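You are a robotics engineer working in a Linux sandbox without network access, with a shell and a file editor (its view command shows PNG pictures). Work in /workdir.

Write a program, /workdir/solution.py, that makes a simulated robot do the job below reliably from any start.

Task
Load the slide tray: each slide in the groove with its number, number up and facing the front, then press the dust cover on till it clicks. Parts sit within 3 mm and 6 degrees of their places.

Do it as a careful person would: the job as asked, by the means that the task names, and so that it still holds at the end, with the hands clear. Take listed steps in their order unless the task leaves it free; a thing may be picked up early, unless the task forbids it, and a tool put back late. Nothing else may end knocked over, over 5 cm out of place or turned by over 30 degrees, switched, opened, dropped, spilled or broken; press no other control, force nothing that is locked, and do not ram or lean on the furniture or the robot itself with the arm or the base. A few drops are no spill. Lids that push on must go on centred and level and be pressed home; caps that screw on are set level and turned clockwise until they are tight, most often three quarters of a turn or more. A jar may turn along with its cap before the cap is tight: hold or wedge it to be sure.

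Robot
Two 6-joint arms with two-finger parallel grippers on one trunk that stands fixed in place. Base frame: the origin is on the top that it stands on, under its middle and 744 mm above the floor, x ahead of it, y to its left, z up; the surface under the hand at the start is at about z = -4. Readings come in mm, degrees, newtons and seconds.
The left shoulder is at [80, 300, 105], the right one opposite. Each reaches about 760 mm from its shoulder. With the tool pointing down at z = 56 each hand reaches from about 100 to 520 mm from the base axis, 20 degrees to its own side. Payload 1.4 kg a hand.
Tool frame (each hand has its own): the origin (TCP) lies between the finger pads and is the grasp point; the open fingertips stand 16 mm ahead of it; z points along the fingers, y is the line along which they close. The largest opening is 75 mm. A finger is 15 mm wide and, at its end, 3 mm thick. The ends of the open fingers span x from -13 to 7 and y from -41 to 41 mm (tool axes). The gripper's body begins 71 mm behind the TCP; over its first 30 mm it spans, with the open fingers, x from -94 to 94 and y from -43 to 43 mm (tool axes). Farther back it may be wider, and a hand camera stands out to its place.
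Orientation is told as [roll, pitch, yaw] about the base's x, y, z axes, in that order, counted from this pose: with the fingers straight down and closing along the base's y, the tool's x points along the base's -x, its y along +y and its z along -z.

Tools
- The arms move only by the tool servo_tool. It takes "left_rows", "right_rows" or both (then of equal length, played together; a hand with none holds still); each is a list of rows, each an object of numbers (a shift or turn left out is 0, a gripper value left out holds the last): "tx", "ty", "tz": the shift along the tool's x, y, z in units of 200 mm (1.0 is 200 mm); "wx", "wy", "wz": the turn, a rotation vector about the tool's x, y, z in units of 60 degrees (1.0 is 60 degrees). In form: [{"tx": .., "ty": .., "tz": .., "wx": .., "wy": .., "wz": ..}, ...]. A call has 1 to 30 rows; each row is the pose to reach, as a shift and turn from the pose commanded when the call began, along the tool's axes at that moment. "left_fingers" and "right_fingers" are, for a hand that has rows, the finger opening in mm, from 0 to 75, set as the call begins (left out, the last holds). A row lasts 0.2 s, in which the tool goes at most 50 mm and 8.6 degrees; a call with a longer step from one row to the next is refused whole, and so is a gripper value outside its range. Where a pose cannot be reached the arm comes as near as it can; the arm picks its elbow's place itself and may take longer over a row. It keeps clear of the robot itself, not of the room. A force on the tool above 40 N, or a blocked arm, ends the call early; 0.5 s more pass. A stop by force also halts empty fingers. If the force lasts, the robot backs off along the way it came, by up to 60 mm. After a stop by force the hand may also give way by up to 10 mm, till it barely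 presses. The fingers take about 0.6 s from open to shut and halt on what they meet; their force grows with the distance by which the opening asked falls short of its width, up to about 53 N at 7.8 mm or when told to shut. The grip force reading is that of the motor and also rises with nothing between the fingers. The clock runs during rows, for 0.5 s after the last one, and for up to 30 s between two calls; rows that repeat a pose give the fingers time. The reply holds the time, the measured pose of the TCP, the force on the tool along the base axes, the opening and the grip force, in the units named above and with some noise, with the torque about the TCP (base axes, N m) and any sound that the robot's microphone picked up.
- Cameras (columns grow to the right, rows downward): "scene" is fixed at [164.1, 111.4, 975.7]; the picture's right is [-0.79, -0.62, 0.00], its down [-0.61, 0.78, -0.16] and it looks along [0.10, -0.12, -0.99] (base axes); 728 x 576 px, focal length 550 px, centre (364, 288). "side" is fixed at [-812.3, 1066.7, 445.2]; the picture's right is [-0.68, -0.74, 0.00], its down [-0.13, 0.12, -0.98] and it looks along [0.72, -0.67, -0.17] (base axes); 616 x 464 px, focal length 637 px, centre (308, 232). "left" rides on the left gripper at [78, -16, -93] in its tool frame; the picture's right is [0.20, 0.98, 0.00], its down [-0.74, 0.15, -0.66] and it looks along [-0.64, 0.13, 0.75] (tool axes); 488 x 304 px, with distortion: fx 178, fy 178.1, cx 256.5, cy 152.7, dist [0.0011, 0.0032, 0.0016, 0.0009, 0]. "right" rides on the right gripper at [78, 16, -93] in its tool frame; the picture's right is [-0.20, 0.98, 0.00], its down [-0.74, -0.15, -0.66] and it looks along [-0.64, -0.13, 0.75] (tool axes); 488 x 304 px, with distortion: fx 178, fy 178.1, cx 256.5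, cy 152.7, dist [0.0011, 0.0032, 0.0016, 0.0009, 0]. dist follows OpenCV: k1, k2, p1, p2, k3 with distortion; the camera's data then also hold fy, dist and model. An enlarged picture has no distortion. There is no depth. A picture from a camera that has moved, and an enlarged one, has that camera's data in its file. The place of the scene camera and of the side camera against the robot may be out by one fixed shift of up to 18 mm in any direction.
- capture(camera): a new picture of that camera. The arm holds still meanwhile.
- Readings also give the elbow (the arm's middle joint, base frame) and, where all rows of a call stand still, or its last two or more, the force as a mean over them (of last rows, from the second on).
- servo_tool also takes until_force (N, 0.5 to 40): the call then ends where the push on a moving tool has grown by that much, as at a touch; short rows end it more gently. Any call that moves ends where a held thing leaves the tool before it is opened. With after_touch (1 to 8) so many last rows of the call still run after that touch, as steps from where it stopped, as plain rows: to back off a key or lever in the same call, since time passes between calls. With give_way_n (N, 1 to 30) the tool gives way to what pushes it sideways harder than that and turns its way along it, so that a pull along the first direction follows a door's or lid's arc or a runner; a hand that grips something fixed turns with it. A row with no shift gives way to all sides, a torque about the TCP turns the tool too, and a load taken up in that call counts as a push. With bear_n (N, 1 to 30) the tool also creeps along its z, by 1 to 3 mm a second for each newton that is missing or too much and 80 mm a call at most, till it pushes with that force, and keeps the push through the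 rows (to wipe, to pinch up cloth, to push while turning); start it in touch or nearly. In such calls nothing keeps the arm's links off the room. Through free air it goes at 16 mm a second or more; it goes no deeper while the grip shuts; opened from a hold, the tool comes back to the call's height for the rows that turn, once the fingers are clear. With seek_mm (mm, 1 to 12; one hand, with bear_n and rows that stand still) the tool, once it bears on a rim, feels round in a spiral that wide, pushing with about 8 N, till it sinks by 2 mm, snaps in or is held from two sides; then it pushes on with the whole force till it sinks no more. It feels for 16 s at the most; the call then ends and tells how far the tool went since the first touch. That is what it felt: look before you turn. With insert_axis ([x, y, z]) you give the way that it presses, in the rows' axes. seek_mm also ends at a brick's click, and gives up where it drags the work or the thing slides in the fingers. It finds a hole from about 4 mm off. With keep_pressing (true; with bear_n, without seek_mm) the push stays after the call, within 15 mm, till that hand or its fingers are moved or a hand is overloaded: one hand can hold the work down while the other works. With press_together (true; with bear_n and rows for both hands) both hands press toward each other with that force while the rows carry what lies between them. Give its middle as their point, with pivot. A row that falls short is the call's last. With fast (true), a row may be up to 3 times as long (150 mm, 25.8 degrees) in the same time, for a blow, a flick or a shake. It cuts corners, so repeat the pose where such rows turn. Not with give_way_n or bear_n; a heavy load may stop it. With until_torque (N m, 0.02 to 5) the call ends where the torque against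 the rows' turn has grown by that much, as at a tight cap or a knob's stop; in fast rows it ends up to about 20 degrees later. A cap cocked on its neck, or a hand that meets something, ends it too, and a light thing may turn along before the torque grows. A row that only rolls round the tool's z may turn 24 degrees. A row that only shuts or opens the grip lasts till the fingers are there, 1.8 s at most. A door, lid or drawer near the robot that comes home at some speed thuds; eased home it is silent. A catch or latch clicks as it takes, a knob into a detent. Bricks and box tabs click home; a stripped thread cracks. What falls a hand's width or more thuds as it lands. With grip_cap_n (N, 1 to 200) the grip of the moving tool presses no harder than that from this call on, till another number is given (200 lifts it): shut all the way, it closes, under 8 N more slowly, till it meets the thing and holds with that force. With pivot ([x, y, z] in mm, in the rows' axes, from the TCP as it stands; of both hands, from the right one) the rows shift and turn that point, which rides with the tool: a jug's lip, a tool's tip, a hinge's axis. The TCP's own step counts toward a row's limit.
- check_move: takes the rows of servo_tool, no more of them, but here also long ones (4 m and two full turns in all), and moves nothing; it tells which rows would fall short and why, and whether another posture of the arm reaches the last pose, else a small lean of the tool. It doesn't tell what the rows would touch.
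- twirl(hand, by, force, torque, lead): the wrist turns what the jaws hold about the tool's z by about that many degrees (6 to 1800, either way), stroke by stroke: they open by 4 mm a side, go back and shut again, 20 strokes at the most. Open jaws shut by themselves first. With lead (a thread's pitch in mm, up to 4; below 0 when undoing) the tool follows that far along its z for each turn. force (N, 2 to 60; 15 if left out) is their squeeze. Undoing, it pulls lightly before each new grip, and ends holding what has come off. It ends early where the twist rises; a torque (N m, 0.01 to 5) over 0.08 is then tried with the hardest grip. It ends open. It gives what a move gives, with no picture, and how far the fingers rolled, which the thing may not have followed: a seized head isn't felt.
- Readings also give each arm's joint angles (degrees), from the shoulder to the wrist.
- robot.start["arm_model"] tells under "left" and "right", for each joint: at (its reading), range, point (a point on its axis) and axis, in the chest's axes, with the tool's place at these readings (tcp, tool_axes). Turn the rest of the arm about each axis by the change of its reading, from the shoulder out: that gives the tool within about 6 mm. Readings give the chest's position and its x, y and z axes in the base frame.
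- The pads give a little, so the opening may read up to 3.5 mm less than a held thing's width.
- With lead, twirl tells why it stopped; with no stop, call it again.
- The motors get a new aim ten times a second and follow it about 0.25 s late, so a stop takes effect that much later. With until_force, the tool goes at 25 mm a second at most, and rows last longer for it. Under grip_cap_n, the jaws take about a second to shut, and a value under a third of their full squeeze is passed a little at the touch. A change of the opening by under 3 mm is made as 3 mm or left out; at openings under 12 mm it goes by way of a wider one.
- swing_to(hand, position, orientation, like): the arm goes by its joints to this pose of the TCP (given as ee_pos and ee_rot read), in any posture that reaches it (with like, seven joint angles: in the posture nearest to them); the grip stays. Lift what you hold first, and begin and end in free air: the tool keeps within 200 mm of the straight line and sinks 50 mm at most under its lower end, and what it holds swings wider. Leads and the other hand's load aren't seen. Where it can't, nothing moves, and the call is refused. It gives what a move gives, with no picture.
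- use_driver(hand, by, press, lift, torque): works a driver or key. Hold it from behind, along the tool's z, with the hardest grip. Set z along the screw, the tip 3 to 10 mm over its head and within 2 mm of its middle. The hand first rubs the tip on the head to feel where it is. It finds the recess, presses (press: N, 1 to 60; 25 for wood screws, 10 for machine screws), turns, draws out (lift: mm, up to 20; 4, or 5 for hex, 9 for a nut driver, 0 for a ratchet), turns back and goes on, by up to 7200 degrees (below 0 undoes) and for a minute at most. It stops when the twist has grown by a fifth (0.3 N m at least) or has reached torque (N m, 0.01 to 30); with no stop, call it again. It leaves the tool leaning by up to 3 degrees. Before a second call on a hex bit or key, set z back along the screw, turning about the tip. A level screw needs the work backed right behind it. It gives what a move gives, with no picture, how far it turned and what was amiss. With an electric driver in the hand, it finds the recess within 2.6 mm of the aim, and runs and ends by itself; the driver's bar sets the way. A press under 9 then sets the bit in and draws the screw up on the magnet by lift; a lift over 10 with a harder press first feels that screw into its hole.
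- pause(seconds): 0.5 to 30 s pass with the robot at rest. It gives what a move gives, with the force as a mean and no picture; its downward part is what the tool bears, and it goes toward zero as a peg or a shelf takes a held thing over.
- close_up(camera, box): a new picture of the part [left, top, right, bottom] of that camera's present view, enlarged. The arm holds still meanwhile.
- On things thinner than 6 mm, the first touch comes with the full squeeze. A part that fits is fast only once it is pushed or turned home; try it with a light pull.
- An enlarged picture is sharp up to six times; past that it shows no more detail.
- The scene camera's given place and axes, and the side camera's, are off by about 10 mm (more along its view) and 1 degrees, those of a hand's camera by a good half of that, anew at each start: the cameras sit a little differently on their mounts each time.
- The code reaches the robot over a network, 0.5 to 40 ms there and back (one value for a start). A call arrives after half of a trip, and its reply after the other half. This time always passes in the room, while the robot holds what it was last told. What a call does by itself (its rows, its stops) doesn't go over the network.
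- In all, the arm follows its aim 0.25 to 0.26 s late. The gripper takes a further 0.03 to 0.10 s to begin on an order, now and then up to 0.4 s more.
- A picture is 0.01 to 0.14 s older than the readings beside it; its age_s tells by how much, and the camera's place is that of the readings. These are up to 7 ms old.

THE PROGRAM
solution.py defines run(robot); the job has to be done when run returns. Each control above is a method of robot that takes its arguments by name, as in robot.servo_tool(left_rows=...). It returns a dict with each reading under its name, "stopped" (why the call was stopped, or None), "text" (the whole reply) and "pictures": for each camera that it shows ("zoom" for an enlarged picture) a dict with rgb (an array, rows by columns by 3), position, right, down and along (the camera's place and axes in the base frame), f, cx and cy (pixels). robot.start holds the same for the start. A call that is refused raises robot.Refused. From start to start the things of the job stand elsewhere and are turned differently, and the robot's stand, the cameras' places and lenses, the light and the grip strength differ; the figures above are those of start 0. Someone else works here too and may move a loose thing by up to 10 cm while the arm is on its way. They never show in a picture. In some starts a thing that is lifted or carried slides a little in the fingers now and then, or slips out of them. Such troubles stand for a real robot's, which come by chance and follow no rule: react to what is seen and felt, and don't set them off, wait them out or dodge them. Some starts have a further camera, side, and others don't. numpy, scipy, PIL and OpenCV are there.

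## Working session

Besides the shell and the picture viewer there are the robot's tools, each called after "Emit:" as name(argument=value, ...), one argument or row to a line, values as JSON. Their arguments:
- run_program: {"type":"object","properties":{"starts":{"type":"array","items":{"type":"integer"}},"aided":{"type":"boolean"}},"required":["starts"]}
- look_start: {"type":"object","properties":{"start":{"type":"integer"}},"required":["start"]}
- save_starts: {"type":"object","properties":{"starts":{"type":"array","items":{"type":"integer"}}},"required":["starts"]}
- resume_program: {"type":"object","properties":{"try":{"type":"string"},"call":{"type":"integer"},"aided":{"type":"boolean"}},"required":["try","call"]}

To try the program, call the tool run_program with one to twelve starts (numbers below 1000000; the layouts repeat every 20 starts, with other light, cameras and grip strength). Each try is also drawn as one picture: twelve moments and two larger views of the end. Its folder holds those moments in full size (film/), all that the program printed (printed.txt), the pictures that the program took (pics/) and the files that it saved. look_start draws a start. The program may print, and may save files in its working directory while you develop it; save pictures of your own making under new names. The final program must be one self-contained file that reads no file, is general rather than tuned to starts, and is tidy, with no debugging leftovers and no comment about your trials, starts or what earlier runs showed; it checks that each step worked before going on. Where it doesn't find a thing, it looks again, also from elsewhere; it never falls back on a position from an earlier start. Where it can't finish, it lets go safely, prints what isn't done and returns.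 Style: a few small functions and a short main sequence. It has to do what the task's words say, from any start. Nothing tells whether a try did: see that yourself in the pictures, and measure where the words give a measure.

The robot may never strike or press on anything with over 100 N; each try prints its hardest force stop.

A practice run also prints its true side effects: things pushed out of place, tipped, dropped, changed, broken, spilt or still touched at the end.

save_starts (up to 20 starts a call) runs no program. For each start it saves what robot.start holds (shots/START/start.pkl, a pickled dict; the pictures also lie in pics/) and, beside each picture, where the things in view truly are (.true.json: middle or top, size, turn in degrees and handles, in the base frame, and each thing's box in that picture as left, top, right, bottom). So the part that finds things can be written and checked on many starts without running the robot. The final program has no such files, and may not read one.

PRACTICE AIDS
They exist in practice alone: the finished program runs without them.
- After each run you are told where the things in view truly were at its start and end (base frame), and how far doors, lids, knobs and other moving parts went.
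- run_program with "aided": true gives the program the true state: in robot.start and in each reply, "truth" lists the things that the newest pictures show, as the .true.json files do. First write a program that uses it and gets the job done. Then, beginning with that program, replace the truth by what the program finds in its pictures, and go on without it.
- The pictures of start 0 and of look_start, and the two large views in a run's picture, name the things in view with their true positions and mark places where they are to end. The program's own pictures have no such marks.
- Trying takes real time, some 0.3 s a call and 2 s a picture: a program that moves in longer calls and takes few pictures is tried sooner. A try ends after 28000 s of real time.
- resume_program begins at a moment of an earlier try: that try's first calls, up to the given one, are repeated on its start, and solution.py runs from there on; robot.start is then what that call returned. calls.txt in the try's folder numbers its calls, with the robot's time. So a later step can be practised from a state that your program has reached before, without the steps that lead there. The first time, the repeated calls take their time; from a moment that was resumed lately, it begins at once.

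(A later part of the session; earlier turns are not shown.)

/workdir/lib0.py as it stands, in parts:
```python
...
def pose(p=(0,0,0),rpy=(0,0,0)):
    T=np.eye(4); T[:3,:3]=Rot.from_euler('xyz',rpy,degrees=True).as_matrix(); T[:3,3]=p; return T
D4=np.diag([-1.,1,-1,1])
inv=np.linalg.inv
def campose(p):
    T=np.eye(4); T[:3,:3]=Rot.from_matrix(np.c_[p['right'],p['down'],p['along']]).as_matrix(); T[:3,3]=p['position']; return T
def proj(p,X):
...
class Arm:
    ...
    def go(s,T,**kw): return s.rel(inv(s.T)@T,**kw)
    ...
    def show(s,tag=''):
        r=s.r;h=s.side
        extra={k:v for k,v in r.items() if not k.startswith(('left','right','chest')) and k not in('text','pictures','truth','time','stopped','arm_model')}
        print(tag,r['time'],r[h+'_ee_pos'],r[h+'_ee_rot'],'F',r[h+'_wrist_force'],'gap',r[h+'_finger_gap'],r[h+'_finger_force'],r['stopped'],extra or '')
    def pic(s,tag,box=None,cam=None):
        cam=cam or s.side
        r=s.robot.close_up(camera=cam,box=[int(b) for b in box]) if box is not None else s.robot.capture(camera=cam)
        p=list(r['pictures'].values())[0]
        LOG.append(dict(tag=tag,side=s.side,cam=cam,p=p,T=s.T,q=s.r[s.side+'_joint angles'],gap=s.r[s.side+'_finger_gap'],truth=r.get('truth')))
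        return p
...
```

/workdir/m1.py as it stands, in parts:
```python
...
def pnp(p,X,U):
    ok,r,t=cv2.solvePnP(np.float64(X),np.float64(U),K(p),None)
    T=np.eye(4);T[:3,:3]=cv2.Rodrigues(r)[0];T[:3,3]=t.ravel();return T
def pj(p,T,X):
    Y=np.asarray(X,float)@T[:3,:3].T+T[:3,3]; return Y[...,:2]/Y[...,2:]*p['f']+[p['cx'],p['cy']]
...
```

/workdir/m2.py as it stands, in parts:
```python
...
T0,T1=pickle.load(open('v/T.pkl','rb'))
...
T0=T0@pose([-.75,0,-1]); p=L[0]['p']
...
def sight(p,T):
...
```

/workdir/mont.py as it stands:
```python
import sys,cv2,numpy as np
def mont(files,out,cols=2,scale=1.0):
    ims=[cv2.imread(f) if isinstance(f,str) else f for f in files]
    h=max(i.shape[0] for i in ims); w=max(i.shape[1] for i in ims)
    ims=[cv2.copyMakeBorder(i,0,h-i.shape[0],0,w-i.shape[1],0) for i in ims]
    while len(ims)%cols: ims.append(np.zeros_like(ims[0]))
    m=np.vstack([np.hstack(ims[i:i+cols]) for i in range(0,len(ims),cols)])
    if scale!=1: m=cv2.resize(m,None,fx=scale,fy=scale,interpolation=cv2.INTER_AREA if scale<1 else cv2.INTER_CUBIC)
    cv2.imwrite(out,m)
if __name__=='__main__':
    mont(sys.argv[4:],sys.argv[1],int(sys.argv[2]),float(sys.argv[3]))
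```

View /workdir/v/a.png

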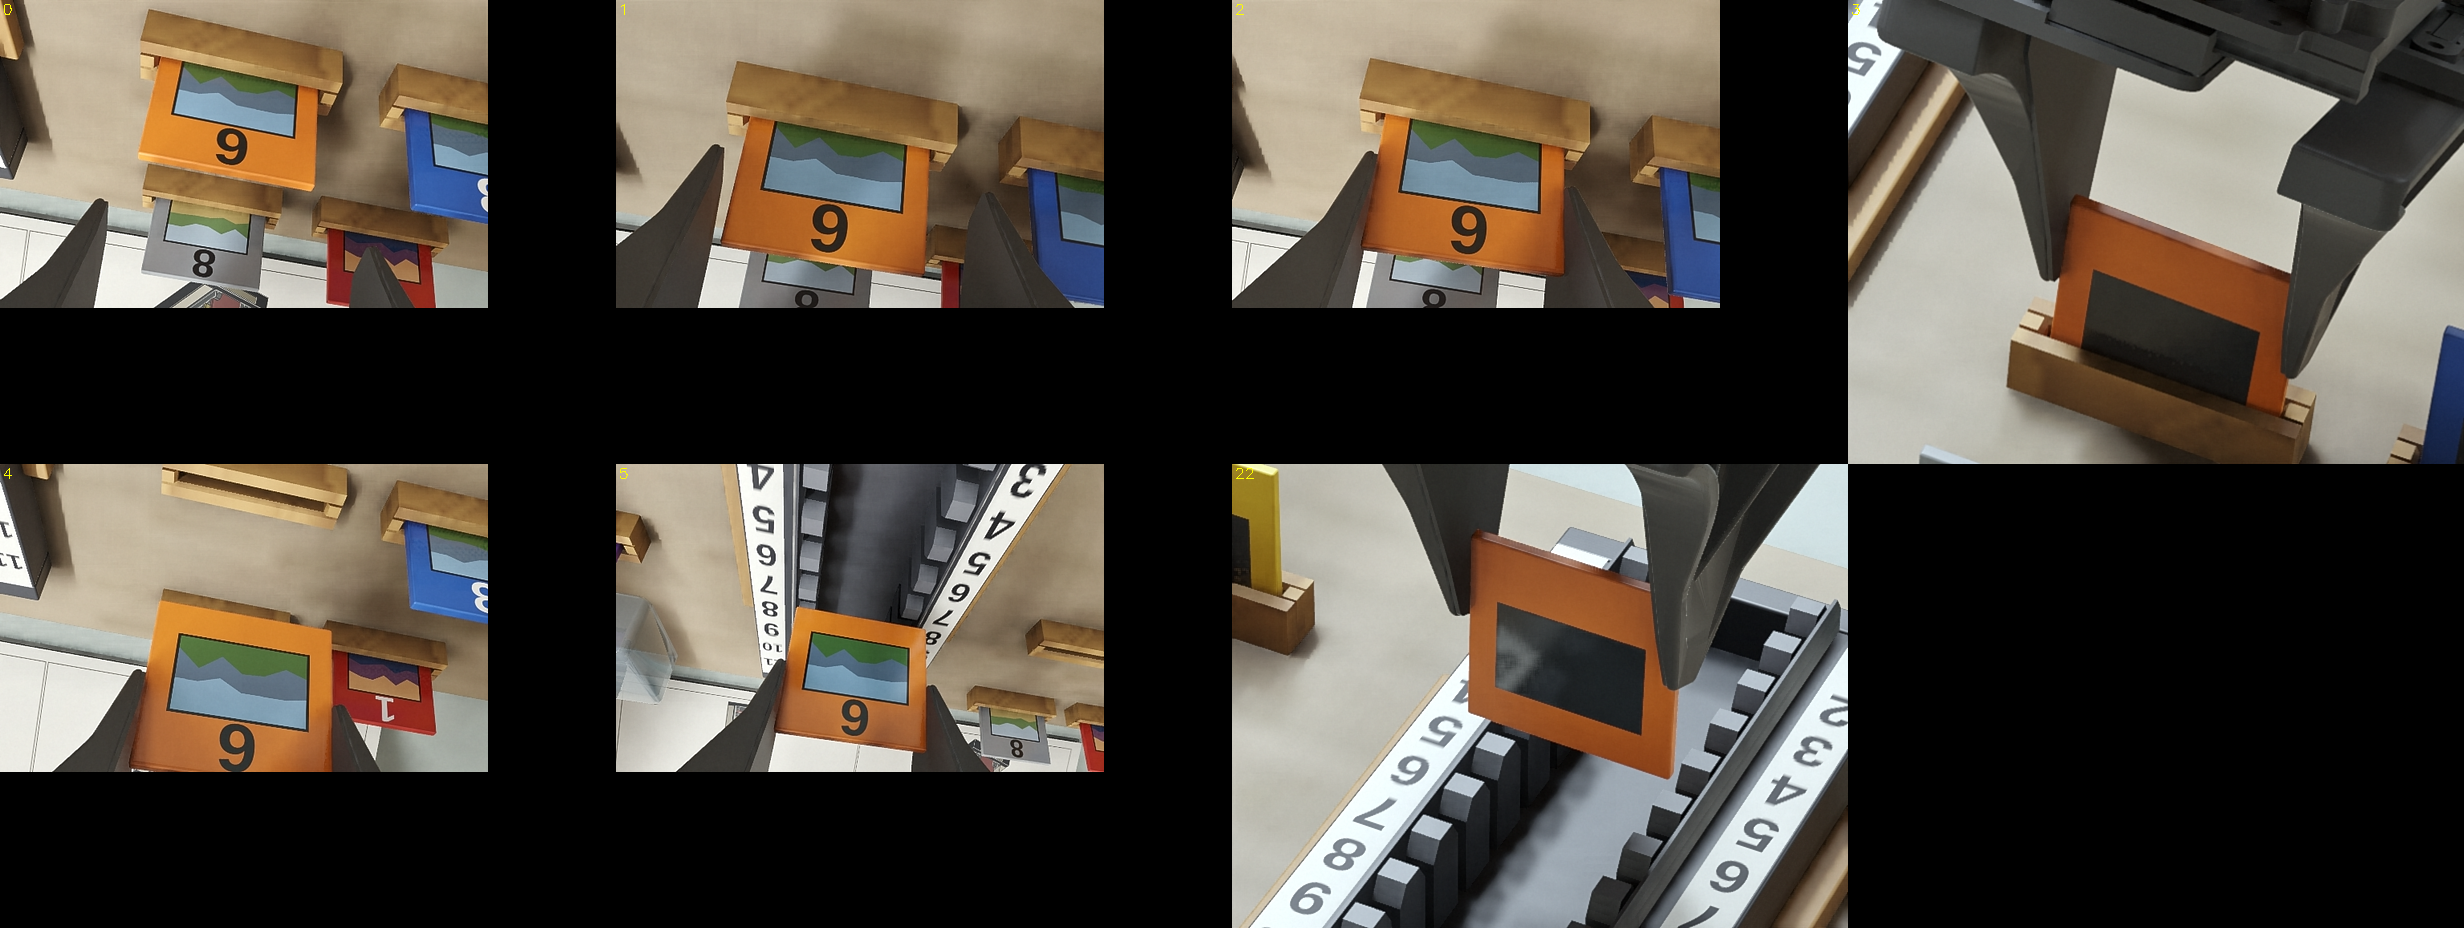

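```bash
cd /workdir; cat > m5.py <<'E'
from m2 import *
np.set_printoptions(suppress=True,precision=2)
L2=pickle.load(open('runs/005_start2/log.pkl','rb'))
B=pose([342,-16,0],[0,0,.3])
for l in L2[5:22]:
    C=campose(l['p']); T,n,e=sight(l['p'],inv(C)@B)
    mount=pose([76.9,-15.9,-93.6],[-41.05,0,78.3]); rd=C@inv(mount)@pose([0,0,40]); true=B@inv(T)@inv(mount)@pose([0,0,40])
    print(n,round(e,2),rd[:3,3],(true[:3,3]-rd[:3,3]),Rot.from_matrix(true[:3,:3]@rd[:3,:3].T).as_rotvec(degrees=True))
p=L2[5]['p']
T=pnp(p,[[0,-25,0],[0,25,0],[0,25,50],[0,-25,50]],np.array([[796.5,607],[925.5,629],[926,749],[776,728]])-[616,464])
y,z=np.meshgrid(np.arange(30,-30,-.1),np.arange(55,-5,-.1)); U=pj(p,T,np.dstack([y*0,y,z])).astype(np.float32)
im=cv2.remap(p['rgb'],U[...,0],U[...,1],cv2.INTER_CUBIC); g=im.mean(2)
pr=g[220:400].mean(0); print(y[0,80+pr[80:200].argmin()],y[0,400+pr[400:520].argmin()])
pr=g[:,150:450].mean(1); print(z[170+pr[170:250].argmin(),0],z[400+pr[400:520].argmin(),0])
# cover handle and stand from the scene and side close-ups
L1=pickle.load(open('runs/004_start2/log.pkl','rb'))
Ts,_,e=sight(L1[1]['p'],pickle.load(open('v/T.pkl','rb'))[1]); print('side',inv(Ts)[:3,3],_,e)
import json
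pc={k:np.array(v) for k,v in json.load(open('runs/002_start2/pics/003_zoom.json')).items()}
def ray(p,T,u,v,z):
    C=inv(T); d=C[:3,:3]@[(u-p['cx'])/p['f'],(v-p['cy'])/p['f'],1]; return C[:3,3]+d*(z-C[2,3])/d[2]
for z in (56,66,70):
    print(z,'scene',[ray(pc,T0,u,v-576,z)[:2] for u,v in[(277,828),(432,800),(438,835),(283,865)]], 'foot',ray(pc,T0,284,875-576,z)[:2])
    print(z,'side',[ray(L1[4]['p'],Ts,u-728,v-576,z)[:2] for u,v in[(980,748),(998,732),(1121,776),(1104,795)]],'foot',ray(L1[4]['p'],Ts,1103-728,823-576,z)[:2],ray(L1[4]['p'],Ts,982-728,776-576,z)[:2])
E
python3 m5.py
```

```text
0.07220682192652816 [-288.34062297   25.75106001  954.04770401]
0.37136197165816043 [600.25486858 210.64070398 510.17227662]
11 0.06 [351.48 -23.94  54.69] [ 7.03  7.96 -7.66] [ 4.14 -0.28 -2.9 ]
11 0.06 [351.56 -23.8   54.48] [ 6.9   7.79 -7.39] [ 4.17 -0.27 -2.87]
11 0.07 [351.88 -23.66  54.51] [ 6.65  7.64 -7.49] [ 4.1  -0.25 -2.95]
12 0.11 [351.   -22.39  52.57] [ 6.41  7.71 -7.35] [ 4.14 -0.27 -2.96]
12 0.09 [350.51 -22.82  52.56] [ 6.93  8.1  -7.37] [ 4.16 -0.27 -2.88]
12 0.12 [350.31 -23.12  52.36] [ 6.75  8.09 -7.14] [ 4.09 -0.31 -2.91]
12 0.13 [349.99 -24.12  53.05] [ 6.85  8.16 -7.23] [ 4.11 -0.32 -2.9 ]
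11 0.09 [351.03 -24.49  54.11] [ 6.58  7.72 -7.22] [ 4.11 -0.32 -2.94]
11 0.08 [351.13 -24.36  54.01] [ 6.47  7.59 -7.12] [ 4.1  -0.33 -2.96]
11 0.11 [350.81 -24.5   54.08] [ 6.74  7.86 -7.26] [ 4.13 -0.32 -2.91]
11 0.08 [350.72 -24.54  54.09] [ 6.81  7.88 -7.24] [ 4.15 -0.31 -2.88]
11 0.1 [350.44 -24.36  54.39] [ 6.82  8.03 -7.3 ] [ 4.13 -0.33 -2.9 ]
11 0.07 [350.   -24.31  55.15] [ 7.17  8.05 -7.33] [ 4.16 -0.28 -2.88]
11 0.07 [350.   -24.31  55.05] [ 7.18  8.06 -7.24] [ 4.13 -0.26 -2.9 ]
11 0.08 [349.99 -24.41  54.94] [ 7.18  8.19 -7.19] [ 4.12 -0.33 -2.9 ]
11 0.09 [350.61 -24.66  54.49] [ 6.92  8.03 -7.13] [ 4.11 -0.32 -2.92]
11 0.08 [350.61 -24.66  54.49] [ 6.88  8.   -7.09] [ 4.12 -0.28 -2.9 ]
18.199999999999832 -18.400000000000688
34.299999999999706 10.499999999999368
side [599.56 270.15 591.74] 22 0.16980370939185718
56 scene [array([ 105.46, -184.01]), array([ 104.77, -235.03]), array([  92.46, -233.77]), array([  92.49, -182.77])] foot [  89.05 -182.25]
56 side [array([ 106.15, -232.71]), array([  96.69, -232.94]), array([  96.78, -182.37]), array([ 107.12, -181.34])] foot [ 118.52 -173.05] [ 117.38 -222.63]
66 scene [array([ 101.07, -181.68]), array([ 100.39, -232.13]), array([  88.22, -230.88]), array([  88.25, -180.45])] foot [  84.85 -179.93]
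66 side [array([ 115.36, -223.33]), array([ 106.08, -223.55]), array([ 106.17, -173.92]), array([ 116.31, -172.91])] foot [ 127.5  -164.78] [ 126.38 -213.43]
70 scene [array([  99.32, -180.74]), array([  98.64, -230.97]), array([  86.52, -229.73]), array([  86.56, -179.52])] foot [  83.17 -179.  ]
70 side [array([ 119.05, -219.57]), array([ 109.83, -219.8 ]), array([ 109.92, -170.54]), array([ 119.99, -169.54])] foot [ 131.09 -161.47] [ 129.98 -209.75]
```

```bash
cd /workdir; cat lib0.py > solution.py; cat >> solution.py <<'E'
def run(robot):
    np.set_printoptions(suppress=True,precision=1,linewidth=200)
    rng=np.random.default_rng(0)
    for side,sg in (('left',1),('right',-1)):
        A=Arm(robot,side); home=A.T
        cmd=[A.T]
        def play(Ts,**k):
            rows=[]
            for T in Ts:
                d=inv(cmd[0])@T
                rows.append(dict(zip(('tx','ty','tz','wx','wy','wz'),map(float,np.r_[d[:3,3]/200,Rot.from_matrix(d[:3,:3]).as_rotvec(degrees=True)/60]))))
            A.r=robot.servo_tool(**{side+'_rows':rows},**k); cmd[0]=Ts[-1]
            return err()
        tip=pose([-17,0,45])
        err=lambda:((A.T@tip)[:3,3]-(cmd[0]@tip)[:3,3])
        C=pose([360,0,130],[0,-25,0])@D4
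        A.go(C); cmd[0]=C
        print(side,'arrive',err(),[play([C]) for _ in range(3)])
        out={}
        for i in range(8):
            v=np.r_[rng.normal(0,2,2),0]; T=pose(v)@C
            out.setdefault('small',[]).append(play([T]))
            out.setdefault('hold',[]).append(play([T]*4))
            out.setdefault('dither',[]).append(play([pose([a*np.cos(k*np.pi/2),a*np.sin(k*np.pi/2),0])@T for k,a in enumerate(np.linspace(4,0,12))]+[T]))
            out.setdefault('down10',[]).append(play([pose([0,0,-z])@T for z in (5,10,10)]))
            out.setdefault('down20',[]).append(play([pose([0,0,-z])@T for z in (15,20,20)]))
            out.setdefault('down25',[]).append(play([pose([0,0,-z])@T for z in (25,25)]))
            out.setdefault('up',[]).append(play([C,C]))
        for k,v in out.items(): print('  ',k,np.mean(v,0),np.std(v,0))
        print('  ramp',np.array([play([pose([y*.7*sg,y*.7,0])@C]*2)@[.7*sg,.7,0]+y for y in [.5,1,1.5,2,2.5,3,3.5,4,3.5,3,2.5,2,1.5,1,.5,0,-.5,-1,-1.5,-2]]))
        A.go(home)
E
```

```text
(no output)
```

Emit:
run_program(
  starts=[2,5,9],
)

```text
start 2: the program ran to its end; ended at 199 s after 162 calls; force stops 0; side effects: none; picture: runs/006_start2/film.png
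truly, at the start (base frame, mm): red slide middle [450.0, 195.0, 25.0], turned -90.0 degrees; yellow slide middle [287.0, -146.0, 25.0], turned -90.0 degrees; blue slide middle [375.0, 195.0, 25.0], turned -90.0 degrees; white slide middle [363.0, -306.0, 25.0], turned -90.0 degrees; green slide middle [288.0, -306.0, 25.0], turned -90.0 degrees; orange slide middle [376.0, 115.0, 25.0], turned -90.0 degrees; purple slide middle [362.0, -146.0, 25.0], turned -90.0 degrees; grey slide middle [451.0, 115.0, 25.0], turned -90.0 degrees; pink slide middle [363.0, -226.0, 25.0], turned -90.0 degrees; teal slide middle [375.0, 275.0, 25.0], turned -90.0 degrees; brown slide middle [288.0, -226.0, 25.0], turned -90.0 degrees; dust cover middle [443.0, -225.0, 28.0], turned 0.0 degrees; slide tray middle [342.0, -16.0, 15.0], turned -90.0 degrees; slide tray board middle [342.0, -16.0, 3.0], turned -90.0 degrees; slide tray leaflet middle [613.0, 18.0, 124.0], turned -90.0 degrees
truly, at the end (base frame, mm): red slide middle [450.0, 195.0, 25.0], turned -90.0 degrees; yellow slide middle [287.0, -146.0, 25.0], turned -90.0 degrees; blue slide middle [375.0, 195.0, 25.0], turned -90.0 degrees; white slide middle [363.0, -306.0, 25.0], turned -90.0 degrees; green slide middle [288.0, -306.0, 25.0], turned -90.0 degrees; orange slide middle [376.0, 115.0, 25.0], turned -90.0 degrees; purple slide middle [362.0, -146.0, 25.0], turned -90.0 degrees; grey slide middle [451.0, 115.0, 25.0], turned -90.0 degrees; pink slide middle [363.0, -226.0, 25.0], turned -90.0 degrees; teal slide middle [375.0, 275.0, 25.0], turned -90.0 degrees; brown slide middle [288.0, -226.0, 25.0], turned -90.0 degrees; dust cover middle [443.0, -225.0, 28.0], turned 0.0 degrees; slide tray middle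 [342.0, -16.0, 15.0], turned -90.0 degrees; slide tray board middle [342.0, -16.0, 3.0], turned -90.0 degrees; slide tray leaflet middle [613.0, 18.0, 124.0], turned -90.0 degrees
left arrive [-1.4  2.1 -0.8] [array([-2.1,  1.6, -0.8]), array([-2.1,  1.6, -0.8]), array([-2.1,  1.6, -0.8])]
   small [ 0.5 -0.1  0.1] [1.5 1.1 1.5]
   hold [ 0.6 -0.1  0. ] [1.5 1.  1.5]
   dither [-0.2  0.2 -0.2] [0.5 0.2 0.6]
   down10 [-0.2  0.1  0. ] [0.6 0.5 0.7]
   down20 [ 0.  -0.  -0.4] [0.3 0.5 0.6]
   down25 [ 0.   0.1 -0.5] [0.3 0.5 0.3]
   up [ 0.   0.1 -0.3] [1.  1.1 1.6]
  ramp [-1.1  0.1  1.1  1.1  1.9  2.2  2.5  3.5  3.1  3.1  2.7  2.7  2.2  1.8  1.8  1.5  1.5  0.7  0.7  0.6]
right arrive [-0.6 -1.3  2.3] [array([-1. , -0.8,  2.3]), array([-1. , -0.8,  2.3]), array([-1. , -0.8,  2.3])]
   small [0.5 0.2 0.1] [0.6 0.7 1.6]
   hold [0.4 0.2 0.2] [0.6 0.7 1.6]
   dither [-0.2  0.3 -0.4] [0.3 0.3 0.3]
   down10 [-0.2  0.2 -0.7] [0.6 0.5 0.8]
   down20 [ 0.1  0.4 -0.5] [0.6 0.3 0.8]
   down25 [-0.1  0.1 -0.8] [0.3 0.5 0.8]
   up [-0.4  0.2 -1. ] [0.7 0.6 2.1]
  ramp [ 0.8  1.4  1.4  2.   2.   2.4  2.4  2.6  2.5  2.1  2.1  1.8  1.8  1.1  1.   1.   1.   0.2  0.2 -1.6]

start 5: the program ran to its end; ended at 202 s after 162 calls; force stops 0; side effects: none; picture: runs/006_start5/film.png
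truly, at the start (base frame, mm): red slide middle [411.0, 274.0, 31.0], turned -84.0 degrees; yellow slide middle [281.0, -81.0, 31.0], turned -84.0 degrees; blue slide middle [336.0, 266.0, 31.0], turned -84.0 degrees; white slide middle [372.0, -233.0, 31.0], turned -84.0 degrees; green slide middle [297.0, -240.0, 31.0], turned -84.0 degrees; orange slide middle [344.0, 187.0, 31.0], turned -84.0 degrees; purple slide middle [355.0, -73.0, 31.0], turned -84.0 degrees; grey slide middle [419.0, 194.0, 31.0], turned -84.0 degrees; pink slide middle [364.0, -153.0, 31.0], turned -84.0 degrees; teal slide middle [328.0, 346.0, 31.0], turned -84.0 degrees; brown slide middle [289.0, -161.0, 31.0], turned -84.0 degrees; dust cover middle [443.0, -145.0, 34.0], turned 6.0 degrees; slide tray middle [322.0, 54.0, 22.0], turned -84.0 degrees; slide tray board middle [322.0, 54.0, 9.0], turned -84.0 degrees; slide tray leaflet middle [596.0, -9.0, 131.0], turned -86.0 degrees
truly, at the end (base frame, mm): red slide middle [411.0, 274.0, 31.0], turned -84.0 degrees; yellow slide middle [281.0, -81.0, 31.0], turned -84.0 degrees; blue slide middle [336.0, 266.0, 31.0], turned -84.0 degrees; white slide middle [372.0, -233.0, 31.0], turned -84.0 degrees; green slide middle [297.0, -240.0, 31.0], turned -84.0 degrees; orange slide middle [344.0, 187.0, 31.0], turned -84.0 degrees; purple slide middle [355.0, -73.0, 31.0], turned -84.0 degrees; grey slide middle [419.0, 194.0, 31.0], turned -84.0 degrees; pink slide middle [364.0, -153.0, 31.0], turned -84.0 degrees; teal slide middle [328.0, 346.0, 31.0], turned -84.0 degrees; brown slide middle [289.0, -161.0, 31.0], turned -84.0 degrees; dust cover middle [443.0, -145.0, 34.0], turned 6.0 degrees; slide tray middle [322.0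, 54.0, 22.0], turned -84.0 degrees; slide tray board middle [322.0, 54.0, 9.0], turned -84.0 degrees; slide tray leaflet middle [596.0, -9.0, 131.0], turned -86.0 degrees
left arrive [-3.1  2.2  1.8] [array([-2.1,  0.9,  2.4]), array([-2.1,  0.9,  2.4]), array([-2.1,  0.9,  2.4])]
   small [ 0.1 -0.5 -0.3] [1.4 1.  2.1]
   hold [ 0.1 -0.4 -0.4] [1.4 0.9 2.1]
   dither [ 0.3 -0.2 -0.1] [0.3 0.3 0.7]
   down10 [ 0.1  0.  -0.2] [0.4 0.4 1.1]
   down20 [ 0.3 -0.2 -0.6] [0.4 0.4 1.1]
   down25 [-0.  -0.1 -0.9] [0.4 0.3 0.8]
   up [ 0.1  0.1 -1.5] [0.5 1.3 2.5]
  ramp [1.2 1.2 1.2 1.2 1.9 2.  2.  3.3 3.2 3.2 2.8 2.7 2.8 1.7 1.6 1.6 1.2 1.2 1.2 0.2]
right arrive [ 0.7 -1.8 -0.3] [array([ 1.2, -1.7,  0.3]), array([ 1.2, -1.7,  0.3]), array([ 1.2, -1.7,  0.3])]
   small [ 0.5 -0.4 -0.9] [0.9 0.8 2.1]
   hold [ 0.5 -0.4 -0.8] [0.7 0.8 2.1]
   dither [ 0.1 -0.  -1. ] [0.4 0.3 1. ]
   down10 [-0.1 -0.3 -0.8] [0.5 0.2 0.7]
   down20 [ 0.2 -0.3 -1.5] [0.6 0.5 0.8]
   down25 [-0.1 -0.3 -1.5] [0.5 0.4 0.9]
   up [-0.4 -0.6 -2.5] [0.7 0.8 2.8]
  ramp [-0.2 -0.2 -0.2  0.8  0.8  1.2  1.5  2.6  2.6  2.6  2.   1.8  1.8  1.1  0.7  0.5  0.5 -0.7 -0.7 -1.8]

start 9: the program ran to its end; ended at 201 s after 162 calls; force stops 0; side effects: none; picture: runs/006_start9/film.png
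truly, at the start (base frame, mm): red slide middle [478.0, 185.0, 25.0], turned -95.0 degrees; yellow slide middle [283.0, -140.0, 25.0], turned -95.0 degrees; blue slide middle [403.0, 191.0, 25.0], turned -95.0 degrees; white slide middle [344.0, -306.0, 25.0], turned -95.0 degrees; green slide middle [269.0, -299.0, 25.0], turned -95.0 degrees; orange slide middle [396.0, 111.0, 25.0], turned -95.0 degrees; purple slide middle [358.0, -146.0, 25.0], turned -95.0 degrees; grey slide middle [471.0, 105.0, 25.0], turned -95.0 degrees; pink slide middle [351.0, -226.0, 25.0], turned -95.0 degrees; teal slide middle [410.0, 271.0, 25.0], turned -95.0 degrees; brown slide middle [276.0, -219.0, 25.0], turned -95.0 degrees; dust cover middle [431.0, -233.0, 28.0], turned -5.0 degrees; slide tray middle [350.0, -15.0, 15.0], turned -95.0 degrees; slide tray board middle [350.0, -15.0, 3.0], turned -95.0 degrees; slide tray leaflet middle [623.0, -71.0, 124.0], turned -94.0 degrees
truly, at the end (base frame, mm): red slide middle [478.0, 185.0, 25.0], turned -95.0 degrees; yellow slide middle [283.0, -140.0, 25.0], turned -95.0 degrees; blue slide middle [403.0, 191.0, 25.0], turned -95.0 degrees; white slide middle [344.0, -306.0, 25.0], turned -95.0 degrees; green slide middle [269.0, -299.0, 25.0], turned -95.0 degrees; orange slide middle [396.0, 111.0, 25.0], turned -95.0 degrees; purple slide middle [358.0, -146.0, 25.0], turned -95.0 degrees; grey slide middle [471.0, 105.0, 25.0], turned -95.0 degrees; pink slide middle [351.0, -226.0, 25.0], turned -95.0 degrees; teal slide middle [410.0, 271.0, 25.0], turned -95.0 degrees; brown slide middle [276.0, -219.0, 25.0], turned -95.0 degrees; dust cover middle [431.0, -233.0, 28.0], turned -5.0 degrees; slide tray middle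 [350.0, -15.0, 15.0], turned -95.0 degrees; slide tray board middle [350.0, -15.0, 3.0], turned -95.0 degrees; slide tray leaflet middle [623.0, -71.0, 124.0], turned -94.0 degrees
left arrive [ 0.4 -1.1 -0.5] [array([ 1.1, -0.7,  0.7]), array([ 1.1, -0.7,  0.7]), array([ 1.1, -0.7,  0.7])]
   small [ 0.3 -0.1 -0.1] [1.2 0.6 1.5]
   hold [ 0.3 -0.2 -0.1] [1.2 0.6 1.6]
   dither [ 0.1 -0.1 -0.4] [0.4 0.4 0.7]
   down10 [-0.1 -0.2 -0.4] [0.3 0.6 1. ]
   down20 [-0.3  0.1 -1.4] [0.6 0.5 0.8]
   down25 [-0.2  0.3 -1.5] [0.6 0.6 1. ]
   up [-0.3  0.1 -1. ] [0.9 1.  2.1]
  ramp [-0.9 -0.6  0.4  0.4  1.2  1.2  2.2  2.2  2.2  2.2  1.8  1.8  1.8  1.6  1.6  0.7  0.1  0.1 -0.1 -1. ]
right arrive [-1.  -0.3  0.3] [array([-1.3,  0.1,  0.4]), array([-1.3,  0.1,  0.4]), array([-1.3,  0.1,  0.4])]
   small [ 0.4  0.5 -0.3] [1.3 0.4 1.7]
   hold [ 0.4  0.4 -0.3] [1.2 0.5 1.8]
   dither [-0.   0.2 -0.2] [0.4 0.4 0.7]
   down10 [ 0.1  0.2 -0. ] [0.7 0.5 0.9]
   down20 [-0.   0.5 -0.7] [0.6 0.5 1. ]
   down25 [ 0.1  0.3 -0.4] [0.5 0.3 0.8]
   up [-0.4 -0.1 -2. ] [1.2 0.7 2.2]
  ramp [ 0.2  0.6  0.6  1.8  2.1  2.2  2.4  2.2  2.2  2.   1.8  1.8  1.4  0.9  0.8  0.4  0.2 -0.1 -0.  -0.9]
```

```bash
cd /workdir; cat > ik.py <<'E'
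from lib0 import *
import json
from scipy.optimize import least_squares
d=pickle.load(open('shots/0/start.pkl','rb'))
def fk(h,q):
    m=d['arm_model'][h]; T=np.eye(4)
    for a,p,q0,qq in zip(m['axis'],m['point'],m['at'],np.insert(q,2,0)):
        J=np.eye(4); J[:3,:3]=cv2.Rodrigues(np.array(a)*np.radians(qq-q0))[0]; J[:3,3]=p-J[:3,:3]@p; T=T@J
    E=np.eye(4);E[:3,:3]=np.array(m['tool_axes']).T;E[:3,3]=m['tcp']; T=T@E; T[2,3]+=104.9
    return T@D4@pose([0,0,-16])
def ik(h,T):
    rg=np.delete(np.array(d['arm_model'][h]['range']),2,0)
    def f(q):
        e=inv(T)@fk(h,q); return np.r_[e[:3,3],cv2.Rodrigues(e[:3,:3])[0].ravel()*200]
    r=least_squares(f,[10,25,75,60,90,0],max_nfev=40)
    return r.x,(np.minimum(r.x-rg[:,0],rg[:,1]-r.x).min() if r.cost<1 else -99)
def tray(s):
    t={t['name']:t for t in json.load(open(f'shots/{s}/pics/000_scene.true.json'))['things']}['slide tray']
    return pose([*t['centre'][:2],t['foot_top_z'][0]],[0,0,t['yaw']+90])
if __name__=='__main__':
  for lean in (-25,-32):
    for n,h,p,w in [('g11','right',(80,0,110),0),('g10','left',(64,0,110),0),('red','left',(110,210,110),0),('grey','left',(110,130,110),0),('green','right',(-55,-290,34),0),('greenup','right',(-55,-290,110),0),('cover','right',(100,-210,120),0),('coverplace','right',(0,0,120),90),('surveyR','right',(-50,-210,160),0),('surveyL','left',(-0,210,160),0),('g1','left',(-80,0,36),0),('sight','right',(-20,0,110),0)]:
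        print(lean,n,[int(ik(h,tray(s)@pose(p,[0,lean,w]))[1]) for s in (0,1,5,6,8,12,13,18,19)])
E
python3 ik.py
cat > core_a.py <<'E'
import itertools

import cv2
import numpy as np
from numpy.linalg import inv, norm
from scipy.ndimage import maximum_filter
from scipy.optimize import least_squares
from scipy.spatial.transform import Rotation

# The kit (mm).
GROOVES = {number: 16.0 * (number - 6) for number in range(1, 12)}
DECK_Z, RAIL_Z, FLOOR_Z = 23.0, 31.0, 4.0
STRIP_Y, STRIP_SIZE = 40.0, (188.0, 14.5)
SLIDE_SIZE = (3.0, 50.0, 50.0)
LABEL_SCALE = 3


class Trouble(Exception):
    """A step did not work."""


# ---------------------------------------------------------------- geometry

def pose(xyz=(0, 0, 0), rpy=(0, 0, 0)):
    matrix = np.eye(4)
    matrix[:3, :3] = Rotation.from_euler("xyz", rpy, degrees=True).as_matrix()
    matrix[:3, 3] = xyz
    return matrix


def apply(frame, points):
    return np.asarray(points, float) @ frame[:3, :3].T + frame[:3, 3]


def turn_of(frame):
    return Rotation.from_matrix(frame[:3, :3]).as_rotvec(degrees=True)


def grid(reach, step):
    """Shifts up to `reach` along x, y and z, shaped (nx, ny, nz, 3)."""
    axes = [np.arange(-round(r / step), round(r / step) + 1) * step for r in reach]
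    return np.stack(np.meshgrid(*axes, indexing="ij"), -1)


def chain(corners, shade=0, bulge=0.0):
    """Edges through corners that run anticlockwise round a patch, as the camera sees it."""
    return np.array([[*a, *b, shade, bulge] for a, b in zip(corners, corners[1:])], float)


def box_outline(low, high, eye, shade=0, bulge=0.0):
    """The silhouette, seen from `eye`, of a box whose edges are rounded by `bulge`."""
    ends = np.array([np.add(low, bulge), np.subtract(high, bulge)])
    edges = set()
    for axis, end in itertools.product(range(3), (0, 1)):
        if (eye[axis] - ends[end, axis]) * (end - 0.5) > 0:
            ring = [(end, 0, 0), (end, 1, 0), (end, 1, 1), (end, 0, 1), (end, 0, 0)]
            ring = [tuple(ends[np.roll(c, axis), range(3)]) for c in ring[::2 * end - 1]]
            edges |= set(zip(ring, ring[1:]))
    return np.array([[*a, *b, shade, bulge] for a, b in edges if (b, a) not in edges])


def strip_edges(eye):
    x, y = np.divide(STRIP_SIZE, 2)
    ring = np.array([(-x, -y, 0), (x, -y, 0), (x, y, 0), (-x, y, 0), (-x, -y, 0)])
    return np.vstack([chain(ring + (0, side, DECK_Z), 1) for side in (STRIP_Y, -STRIP_Y)])


def slide_edges(eye, above=0.0):
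    y, low, high = 18.6, max(above, 10.4), 34.6
    window = chain([(-1.5, -y, low), (-1.5, -y, high), (-1.5, y, high), (-1.5, y, low), (-1.5, -y, low)], -1)
    edges = np.vstack([box_outline((-1.5, -25, above), (1.5, 25, 50), eye, bulge=0.5), window])
    return edges[edges[:, [2, 5]].max(1) > above + 1] if above else edges


def standing_edges(eye):
    return slide_edges(eye, above=16.0)


FINGER = np.array([[(-5, 2.8, 1.5), (-7, 8, 22)], [(24, 0, 22), (10, 0, 4)], [(-5, 0.8, 0), (-5, 2, 0)]])


def finger_edges(gap):
    left = FINGER + (0, gap / 2, 0)
    right = left * (1, -1, 1)
    return np.vstack([chain(line, -1) for line in [*left[:, ::-1], *right]])


# ---------------------------------------------------------------- vision

def camera_pose(shot):
    matrix = pose(shot["position"])
    axes = np.column_stack([shot["right"], shot["down"], shot["along"]])
    matrix[:3, :3] = Rotation.from_matrix(axes).as_matrix()
    return matrix


def sample(image, pixels, how=cv2.INTER_CUBIC):
    """The image's values at pixels given as complex numbers, column + i row."""
    return cv2.remap(image, np.float32(pixels.real), np.float32(pixels.imag), how)


class Picture:
    """A picture and the pose of its camera in the tray's frame."""

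    def __init__(self, shot, camera):
        self.shot, self.camera = shot, camera
        self.grey = np.float32(shot["rgb"]).mean(2)
        smooth = cv2.GaussianBlur(np.float32(shot["rgb"]), (0, 0), 0.7)
        self.slopes = [cv2.Sobel(smooth, -1, *order, scale=1 / 8) for order in ((1, 0), (0, 1))]

    def pixels(self, frame, points):
        x, y, z = np.moveaxis(apply(inv(self.camera) @ frame, points), -1, 0)
        centre = complex(self.shot["cx"] - 0.5, self.shot["cy"] - 0.5)
        return centre + self.shot["f"] * (x + 1j * y) / np.maximum(z, 1)

    def eye(self, frame):
        return (inv(frame) @ self.camera)[:3, 3]

    def scale(self, frame, points=(0, 0, 0)):
        """Pixels per mm."""
        return self.shot["f"] / np.maximum(apply(inv(self.camera) @ frame, points)[..., 2], 1)

    def shows(self, pixels):
        rows, columns = self.grey.shape
        return (abs(pixels.real - columns / 2) < columns / 2 - 2) & (abs(pixels.imag - rows / 2) < rows / 2 - 2)

    def trace(self, frame, edges, count, shifts=0.0):
        """Points along the edges, their pixels, and the inward normals there."""
        along = (np.arange(count)[:, None] + 1) / (count + 1)
        span = edges[:, None, 3:6] - edges[:, None, :3]
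        points = (edges[:, None, :3] + along * span).reshape(-1, 3) + shifts
        pixels = self.pixels(frame, points)
        ahead = self.pixels(frame, points + 0.01 * np.repeat(span[:, 0], count, 0)) - pixels
        return points, pixels, -1j * np.exp(1j * np.angle(ahead))


def solve_pose(picture, frame, guess, slack, points, pixels, normals, noise):
    """The pose near `guess` that brings the points onto the pixels, along the normals."""
    def misses(change):
        moved = frame @ pose(change[:3], change[3:])
        miss = ((picture.pixels(moved, points) - pixels) / normals).real / noise
        drift = inv(guess) @ moved
        return np.r_[np.sign(miss) * np.sqrt(np.log1p(miss ** 2)), np.r_[drift[:3, 3], turn_of(drift)] / slack]

    change = least_squares(misses, np.zeros(6), method="lm", xtol=1e-4, ftol=1e-4).x
    return frame @ pose(change[:3], change[3:]), abs(misses(change)[:-6]) < 1.3


def edge_scores(picture, model, frame, shifts, step):
    """How well the model's edges lie along the picture's, for each shift of it."""
    slope = picture.slopes[0] + 1j * picture.slopes[1]
    field = (slope ** 2).sum(2) / ((abs(slope) ** 2).sum(2) + 60)
    field = cv2.GaussianBlur(np.dstack([field.real, field.imag]), (0, 0), 0.4 * step * picture.scale(frame))
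    edges, scores = model(picture.eye(frame)), []
    for layer in shifts.reshape(len(shifts), -1, 1, 3):
        _, pixels, normals = picture.trace(frame, edges, 5, layer)
        seen = sample(field, pixels, cv2.INTER_LINEAR) @ (1, 1j)
        scores.append((seen / normals ** 2).real.mean(1))
    return np.reshape(scores, shifts.shape[:3])


def search(picture, model, frames, reach, step, count=1):
    """The likeliest poses of the model within `reach` of any of the frames."""
    shifts, found = grid(reach, step), []
    for frame in frames:
        scores = edge_scores(picture, model, frame, shifts @ frame[:3, :3], step)
        peaks = scores == maximum_filter(scores, 5)
        found += [(score, shift, frame) for score, shift in zip(scores[peaks], shifts[peaks])]
    found.sort(key=lambda entry: -entry[0])
    return [pose(shift) @ frame for _, shift, frame in found[:count]]


def fit_edges(picture, model, guess, slack):
    """Snap the model onto the picture's edges. Gives its pose and the share of edge found."""
    frame, count = guess, 12
    for reach in (3.0, 2.0, 1.2, 0.8):
        edges = model(picture.eye(frame))
        shade, bulge = np.repeat(edges[:, 6:], count, 0).T
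        points, pixels, normals = picture.trace(frame, edges, count)
        scale = picture.scale(frame, points)
        steps = np.linspace(-1, 1, 61)
        offsets = np.outer(np.maximum(reach * scale, 2), steps)
        probes = pixels[:, None] + normals[:, None] * (offsets - (bulge * scale)[:, None])
        slope = sum(sample(s, probes) * n[:, None, None] for s, n in zip(picture.slopes, (normals.real, normals.imag)))
        strength = norm(slope, axis=2) * (shade[:, None] * slope.sum(2) >= 0)
        best = (strength * (1 - 0.5 * steps ** 2)).argmax(1)
        each = np.arange(len(best))
        seen = (strength[each, best] > 4) & (abs(steps[best]) < 1) & picture.shows(pixels)
        targets = pixels + normals * offsets[each, best]
        frame, fits = solve_pose(picture, frame, guess, slack, points[seen], targets[seen], normals[seen], 0.6 * reach)
    return frame, fits.sum() / len(points)


def locate(picture, model, frames, reach, step, slack, count=3):
    """The best fit of the model within `reach` of the frames, and the share of edge found."""
    guesses = search(picture, model, frames, reach, step, count)
    return max((fit_edges(picture, model, guess, slack) for guess in guesses), key=lambda fit: fit[1])


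def deck_patch(picture, frame, x, y, half):
    """The tray's deck round (x, y), as seen from straight above."""
    points = grid((half, half, 0), 1 / LABEL_SCALE)[:, :, 0] + (x, y, DECK_Z)
    return sample(picture.grey, picture.pixels(frame, points))


def sight_tray(picture, labels, reach, slack=(15, 15, 15, 3, 3, 3)):
    """The camera's pose by the numbers on the tray, or None if too few of them show."""
    frame = np.eye(4)
    for reach in (reach, 5, 2):
        points, found = [], []
        for (x, y), label in labels.items():
            match = cv2.matchTemplate(deck_patch(picture, frame, x, y, 8 + reach), label, cv2.TM_CCOEFF_NORMED)
            _, best, _, at = cv2.minMaxLoc(cv2.resize(match, None, fx=5, fy=5, interpolation=cv2.INTER_CUBIC))
            dy, dx = (np.array(at) - 2) / (5 * LABEL_SCALE) - reach
            pixel = picture.pixels(frame, (x + dx, y + dy, DECK_Z))
            if best > 0.65 and picture.shows(pixel):
                points += [(x, y, DECK_Z)] * 2
                found += [pixel] * 2
        if len(points) < 10:
            return None
        normals = np.resize([1, 1j], len(points))
        frame, fits = solve_pose(picture, frame, np.eye(4), slack, points, np.array(found), normals, 0.2 * reach)
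    return inv(frame) @ picture.camera if fits.reshape(-1, 2).all(1).sum() >= 5 else None
E
cat > dv.py <<'E'
import pickle,json,time,sys,os,glob,numpy as np,cv2
from mont import mont
np.set_printoptions(suppress=True,precision=1,linewidth=200)
def six(T):
    from scipy.spatial.transform import Rotation
    return np.r_[T[:3,3],Rotation.from_matrix(T[:3,:3]).as_euler('xyz',degrees=True)]
def draw(pic,items,k=2,label=''):
    im=cv2.resize(np.ascontiguousarray(pic.shot['rgb'][...,::-1]),None,fx=k,fy=k,interpolation=cv2.INTER_CUBIC)
    for model,F in items:
        e=model(pic.eye(F)); P,U,N=pic.trace(F,e,7); U=U-N*np.repeat(e[:,7],7)*pic.scale(F,P)
        for u in U: cv2.circle(im,(int(((u.real+.5)*k-.5)*16),int(((u.imag+.5)*k-.5)*16)),16,(255,0,255),-1,cv2.LINE_AA,4)
    cv2.putText(im,str(label),(2,14),0,.5,(0,0,255))
    return im
def truth(s):
    T={}
    for f in glob.glob(f'shots/{s}/pics/*.true.json'): T.update({t['name']:t for t in json.load(open(f))['things']})
    return T
E
cat > t1.py <<'E'
from dv import *
import core_a
from core_a import *
L=pickle.load(open('runs/004_start2/log.pkl','rb'))
D4=np.diag([-1.,1,-1,1]); ims=[]
for i in (5,18,6,19):
    l=L[i]; tips=l['T']@D4@pose((0,0,-16)); pic=Picture(l['p'],inv(tips)@camera_pose(l['p']))
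    m=lambda e:finger_edges(l['gap']); t=time.time()
    F,q=locate(pic,m,[np.eye(4)],(18,18,18),2,(10,10,10,.5,.1,.5)); print(i,six(F),q,time.time()-t)
    ims.append(draw(pic,[(m,F)]))
mont(ims[:2],'v/a.png',2)
for s in range(20):
    sh=pickle.load(open(f'shots/{s}/start.pkl','rb'))['pictures']['scene']; pic=Picture(sh,camera_pose(sh)); t=time.time()
    G=search(pic,strip_edges,[pose((350,0,0),(0,0,w)) for w in range(-24,25,3)],(150,220,0),4,6)
    r=[fit_edges(pic,strip_edges,g,(10,10,20,1,1,5)) for g in G]; F,q=max(r,key=lambda f:f[1])
    tr=truth(s)['slide tray']; print(s,six(F)-[*tr['centre'][:2],tr['foot_top_z'][0],0,0,tr['yaw']+90],[round(float(x[1]),2) for x in r],round(time.time()-t,1))
E
python3 t1.py
```

```text
-25 g11 [21, 26, 12, -99, 16, 13, 31, 26, -99]
-25 g10 [23, 4, 26, 22, 17, 17, -3, 20, 25]
-25 red [36, 31, 36, 31, 34, 30, 32, 35, 32]
-25 grey [32, 24, 34, 28, 30, 26, 25, 30, 30]
-25 green [33, 33, 37, 41, 44, 37, 32, 25, 38]
-25 greenup [31, 33, 32, 33, 36, 33, 27, 24, 32]
-25 cover [33, 35, 31, 28, 30, 31, 35, 35, 30]
-25 coverplace [24, 24, 20, 16, 16, 21, 24, 29, 18]
-25 surveyR [20, 22, 21, 21, 25, 22, 18, 15, 20]
-25 surveyL [22, 25, 21, 25, 24, 25, 20, 25, 26]
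-25 g1 [38, 37, 38, 43, 37, 43, 28, 39, 45]
-25 sight [24, 28, 20, 17, 26, 21, 29, 25, 15]
-32 g11 [31, 36, 25, 18, 30, 26, 40, 34, 17]
-32 g10 [31, 22, 34, 33, 28, 30, 15, 30, 36]
-32 red [45, 43, 45, 43, 45, 42, 41, 45, 44]
-32 grey [42, 37, 43, 40, 40, 39, 35, 41, 42]
-32 green [27, 27, 31, 34, 37, 30, 27, 20, 31]
-32 greenup [36, 38, 39, 40, 44, 39, 31, 28, 38]
-32 cover [43, 45, 41, 39, 42, 42, 44, 44, 40]
-32 coverplace [31, 31, 29, 26, 23, 29, 28, 36, 29]
-32 surveyR [26, 28, 27, 28, 33, 28, 23, 19, 26]
-32 surveyL [29, 33, 27, 34, 31, 35, 26, 33, 35]
-32 g1 [41, 43, 41, 50, 42, 50, 32, 44, 52]
-32 sight [30, 35, 28, 25, 35, 28, 34, 29, 23]
5 [-3.1  0.2  6.3  0.2  0.  -0.2] 0.7083333333333334 0.12262511253356934
18 [-13.5  -1.7  -7.6  -0.9   0.    2.7] 0.6666666666666666 0.12199282646179199
6 [-2.3  0.1  5.5  0.2  0.  -0.4] 0.625 0.11153316497802734
19 [-19.1  -8.5 -14.2   0.2   0.   -0.7] 0.5833333333333334 0.13296294212341309
0 [-8.1  2.3 -5.3 -0.4  0.9  0. ] [1.0, 1.0, 0.73, 0.49, 0.86, 0.66] 1.0
1 [ -6.1  -4.  -28.9  -0.2   1.1   0.1] [1.0, 1.0, 1.0, 0.66, 0.73, 0.53] 1.1
2 [ 5.3  4.9 -8.3 -0.1  0.5  0. ] [1.0, 1.0, 1.0, 0.66, 0.82, 0.57] 1.0
3 [ 14.6  -4.7 -15.1  -0.1   0.7  -0.5] [1.0, 1.0, 1.0, 0.83, 0.65, 0.67] 1.1
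4 [ 47.7  23.2 -12.8   0.2  -0.2   0.4] [1.0, 1.0, 0.68, 0.86, 0.65, 1.0] 1.0
5 [-6.8 11.9 -5.1  0.5  1.1 -0.4] [1.0, 1.0, 0.73, 0.81, 1.0, 0.61] 1.1
6 [-12.9  -8.8 -20.5  -0.3   1.8  -1.3] [1.0, 1.0, 0.62, 0.72, 0.82, 0.64] 1.1
7 [ -5.5   5.4 -17.2  -0.5   1.   -0.7] [1.0, 1.0, 1.0, 0.73, 0.68, 0.85] 1.1
8 [ 10.1  -2.6 -22.3   0.6   0.7   0.3] [1.0, 1.0, 0.99, 0.83, 0.52, 0.72] 1.1
9 [19.2 -3.4 -2.9 -0.2  0.2 -0.3] [1.0, 1.0, 0.71, 0.61, 0.86, 0.65] 1.0
10 [  3.6  -8.3 -13.3  -0.2   0.8   1.1] [1.0, 1.0, 0.84, 0.66, 0.73, 0.73] 1.0
11 [ -4.2   4.9 -25.2   0.3  -0.3   0.1] [1.0, 1.0, 0.53, 0.36, 0.45, 0.68] 1.1
12 [-20.1 -10.   -9.1  -0.3   1.    1.1] [1.0, 1.0, 1.0, 0.84, 0.57, 0.83] 1.0
13 [-15.3   1.6 -23.   -0.5  -0.1   1. ] [1.0, 1.0, 1.0, 0.72, 0.32, 0.32] 1.0
14 [ 20.4  -1.5 -26.2   0.1   0.3   1.1] [1.0, 1.0, 0.65, 0.58, 1.0, 0.72] 1.1
15 [-15.6  21.  -12.5   0.1   1.3   0.3] [1.0, 1.0, 0.72, 0.72, 0.82, 1.0] 1.0
16 [-6.  -6.8 -8.1  0.1  1.  -0.4] [1.0, 1.0, 1.0, 0.83, 0.7, 0.65] 1.0
17 [  6.9 -15.7 -22.5  -0.5   0.7  -0. ] [1.0, 1.0, 1.0, 0.72, 0.75, 0.82] 1.1
18 [  7.7  11.7 -16.8  -0.3   0.7  -0.4] [1.0, 1.0, 0.73, 0.73, 0.39, 0.89] 1.0
19 [ -2.2  30.7 -20.4   1.    1.    0.7] [1.0, 1.0, 0.71, 1.0, 0.83, 0.69] 1.0
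```

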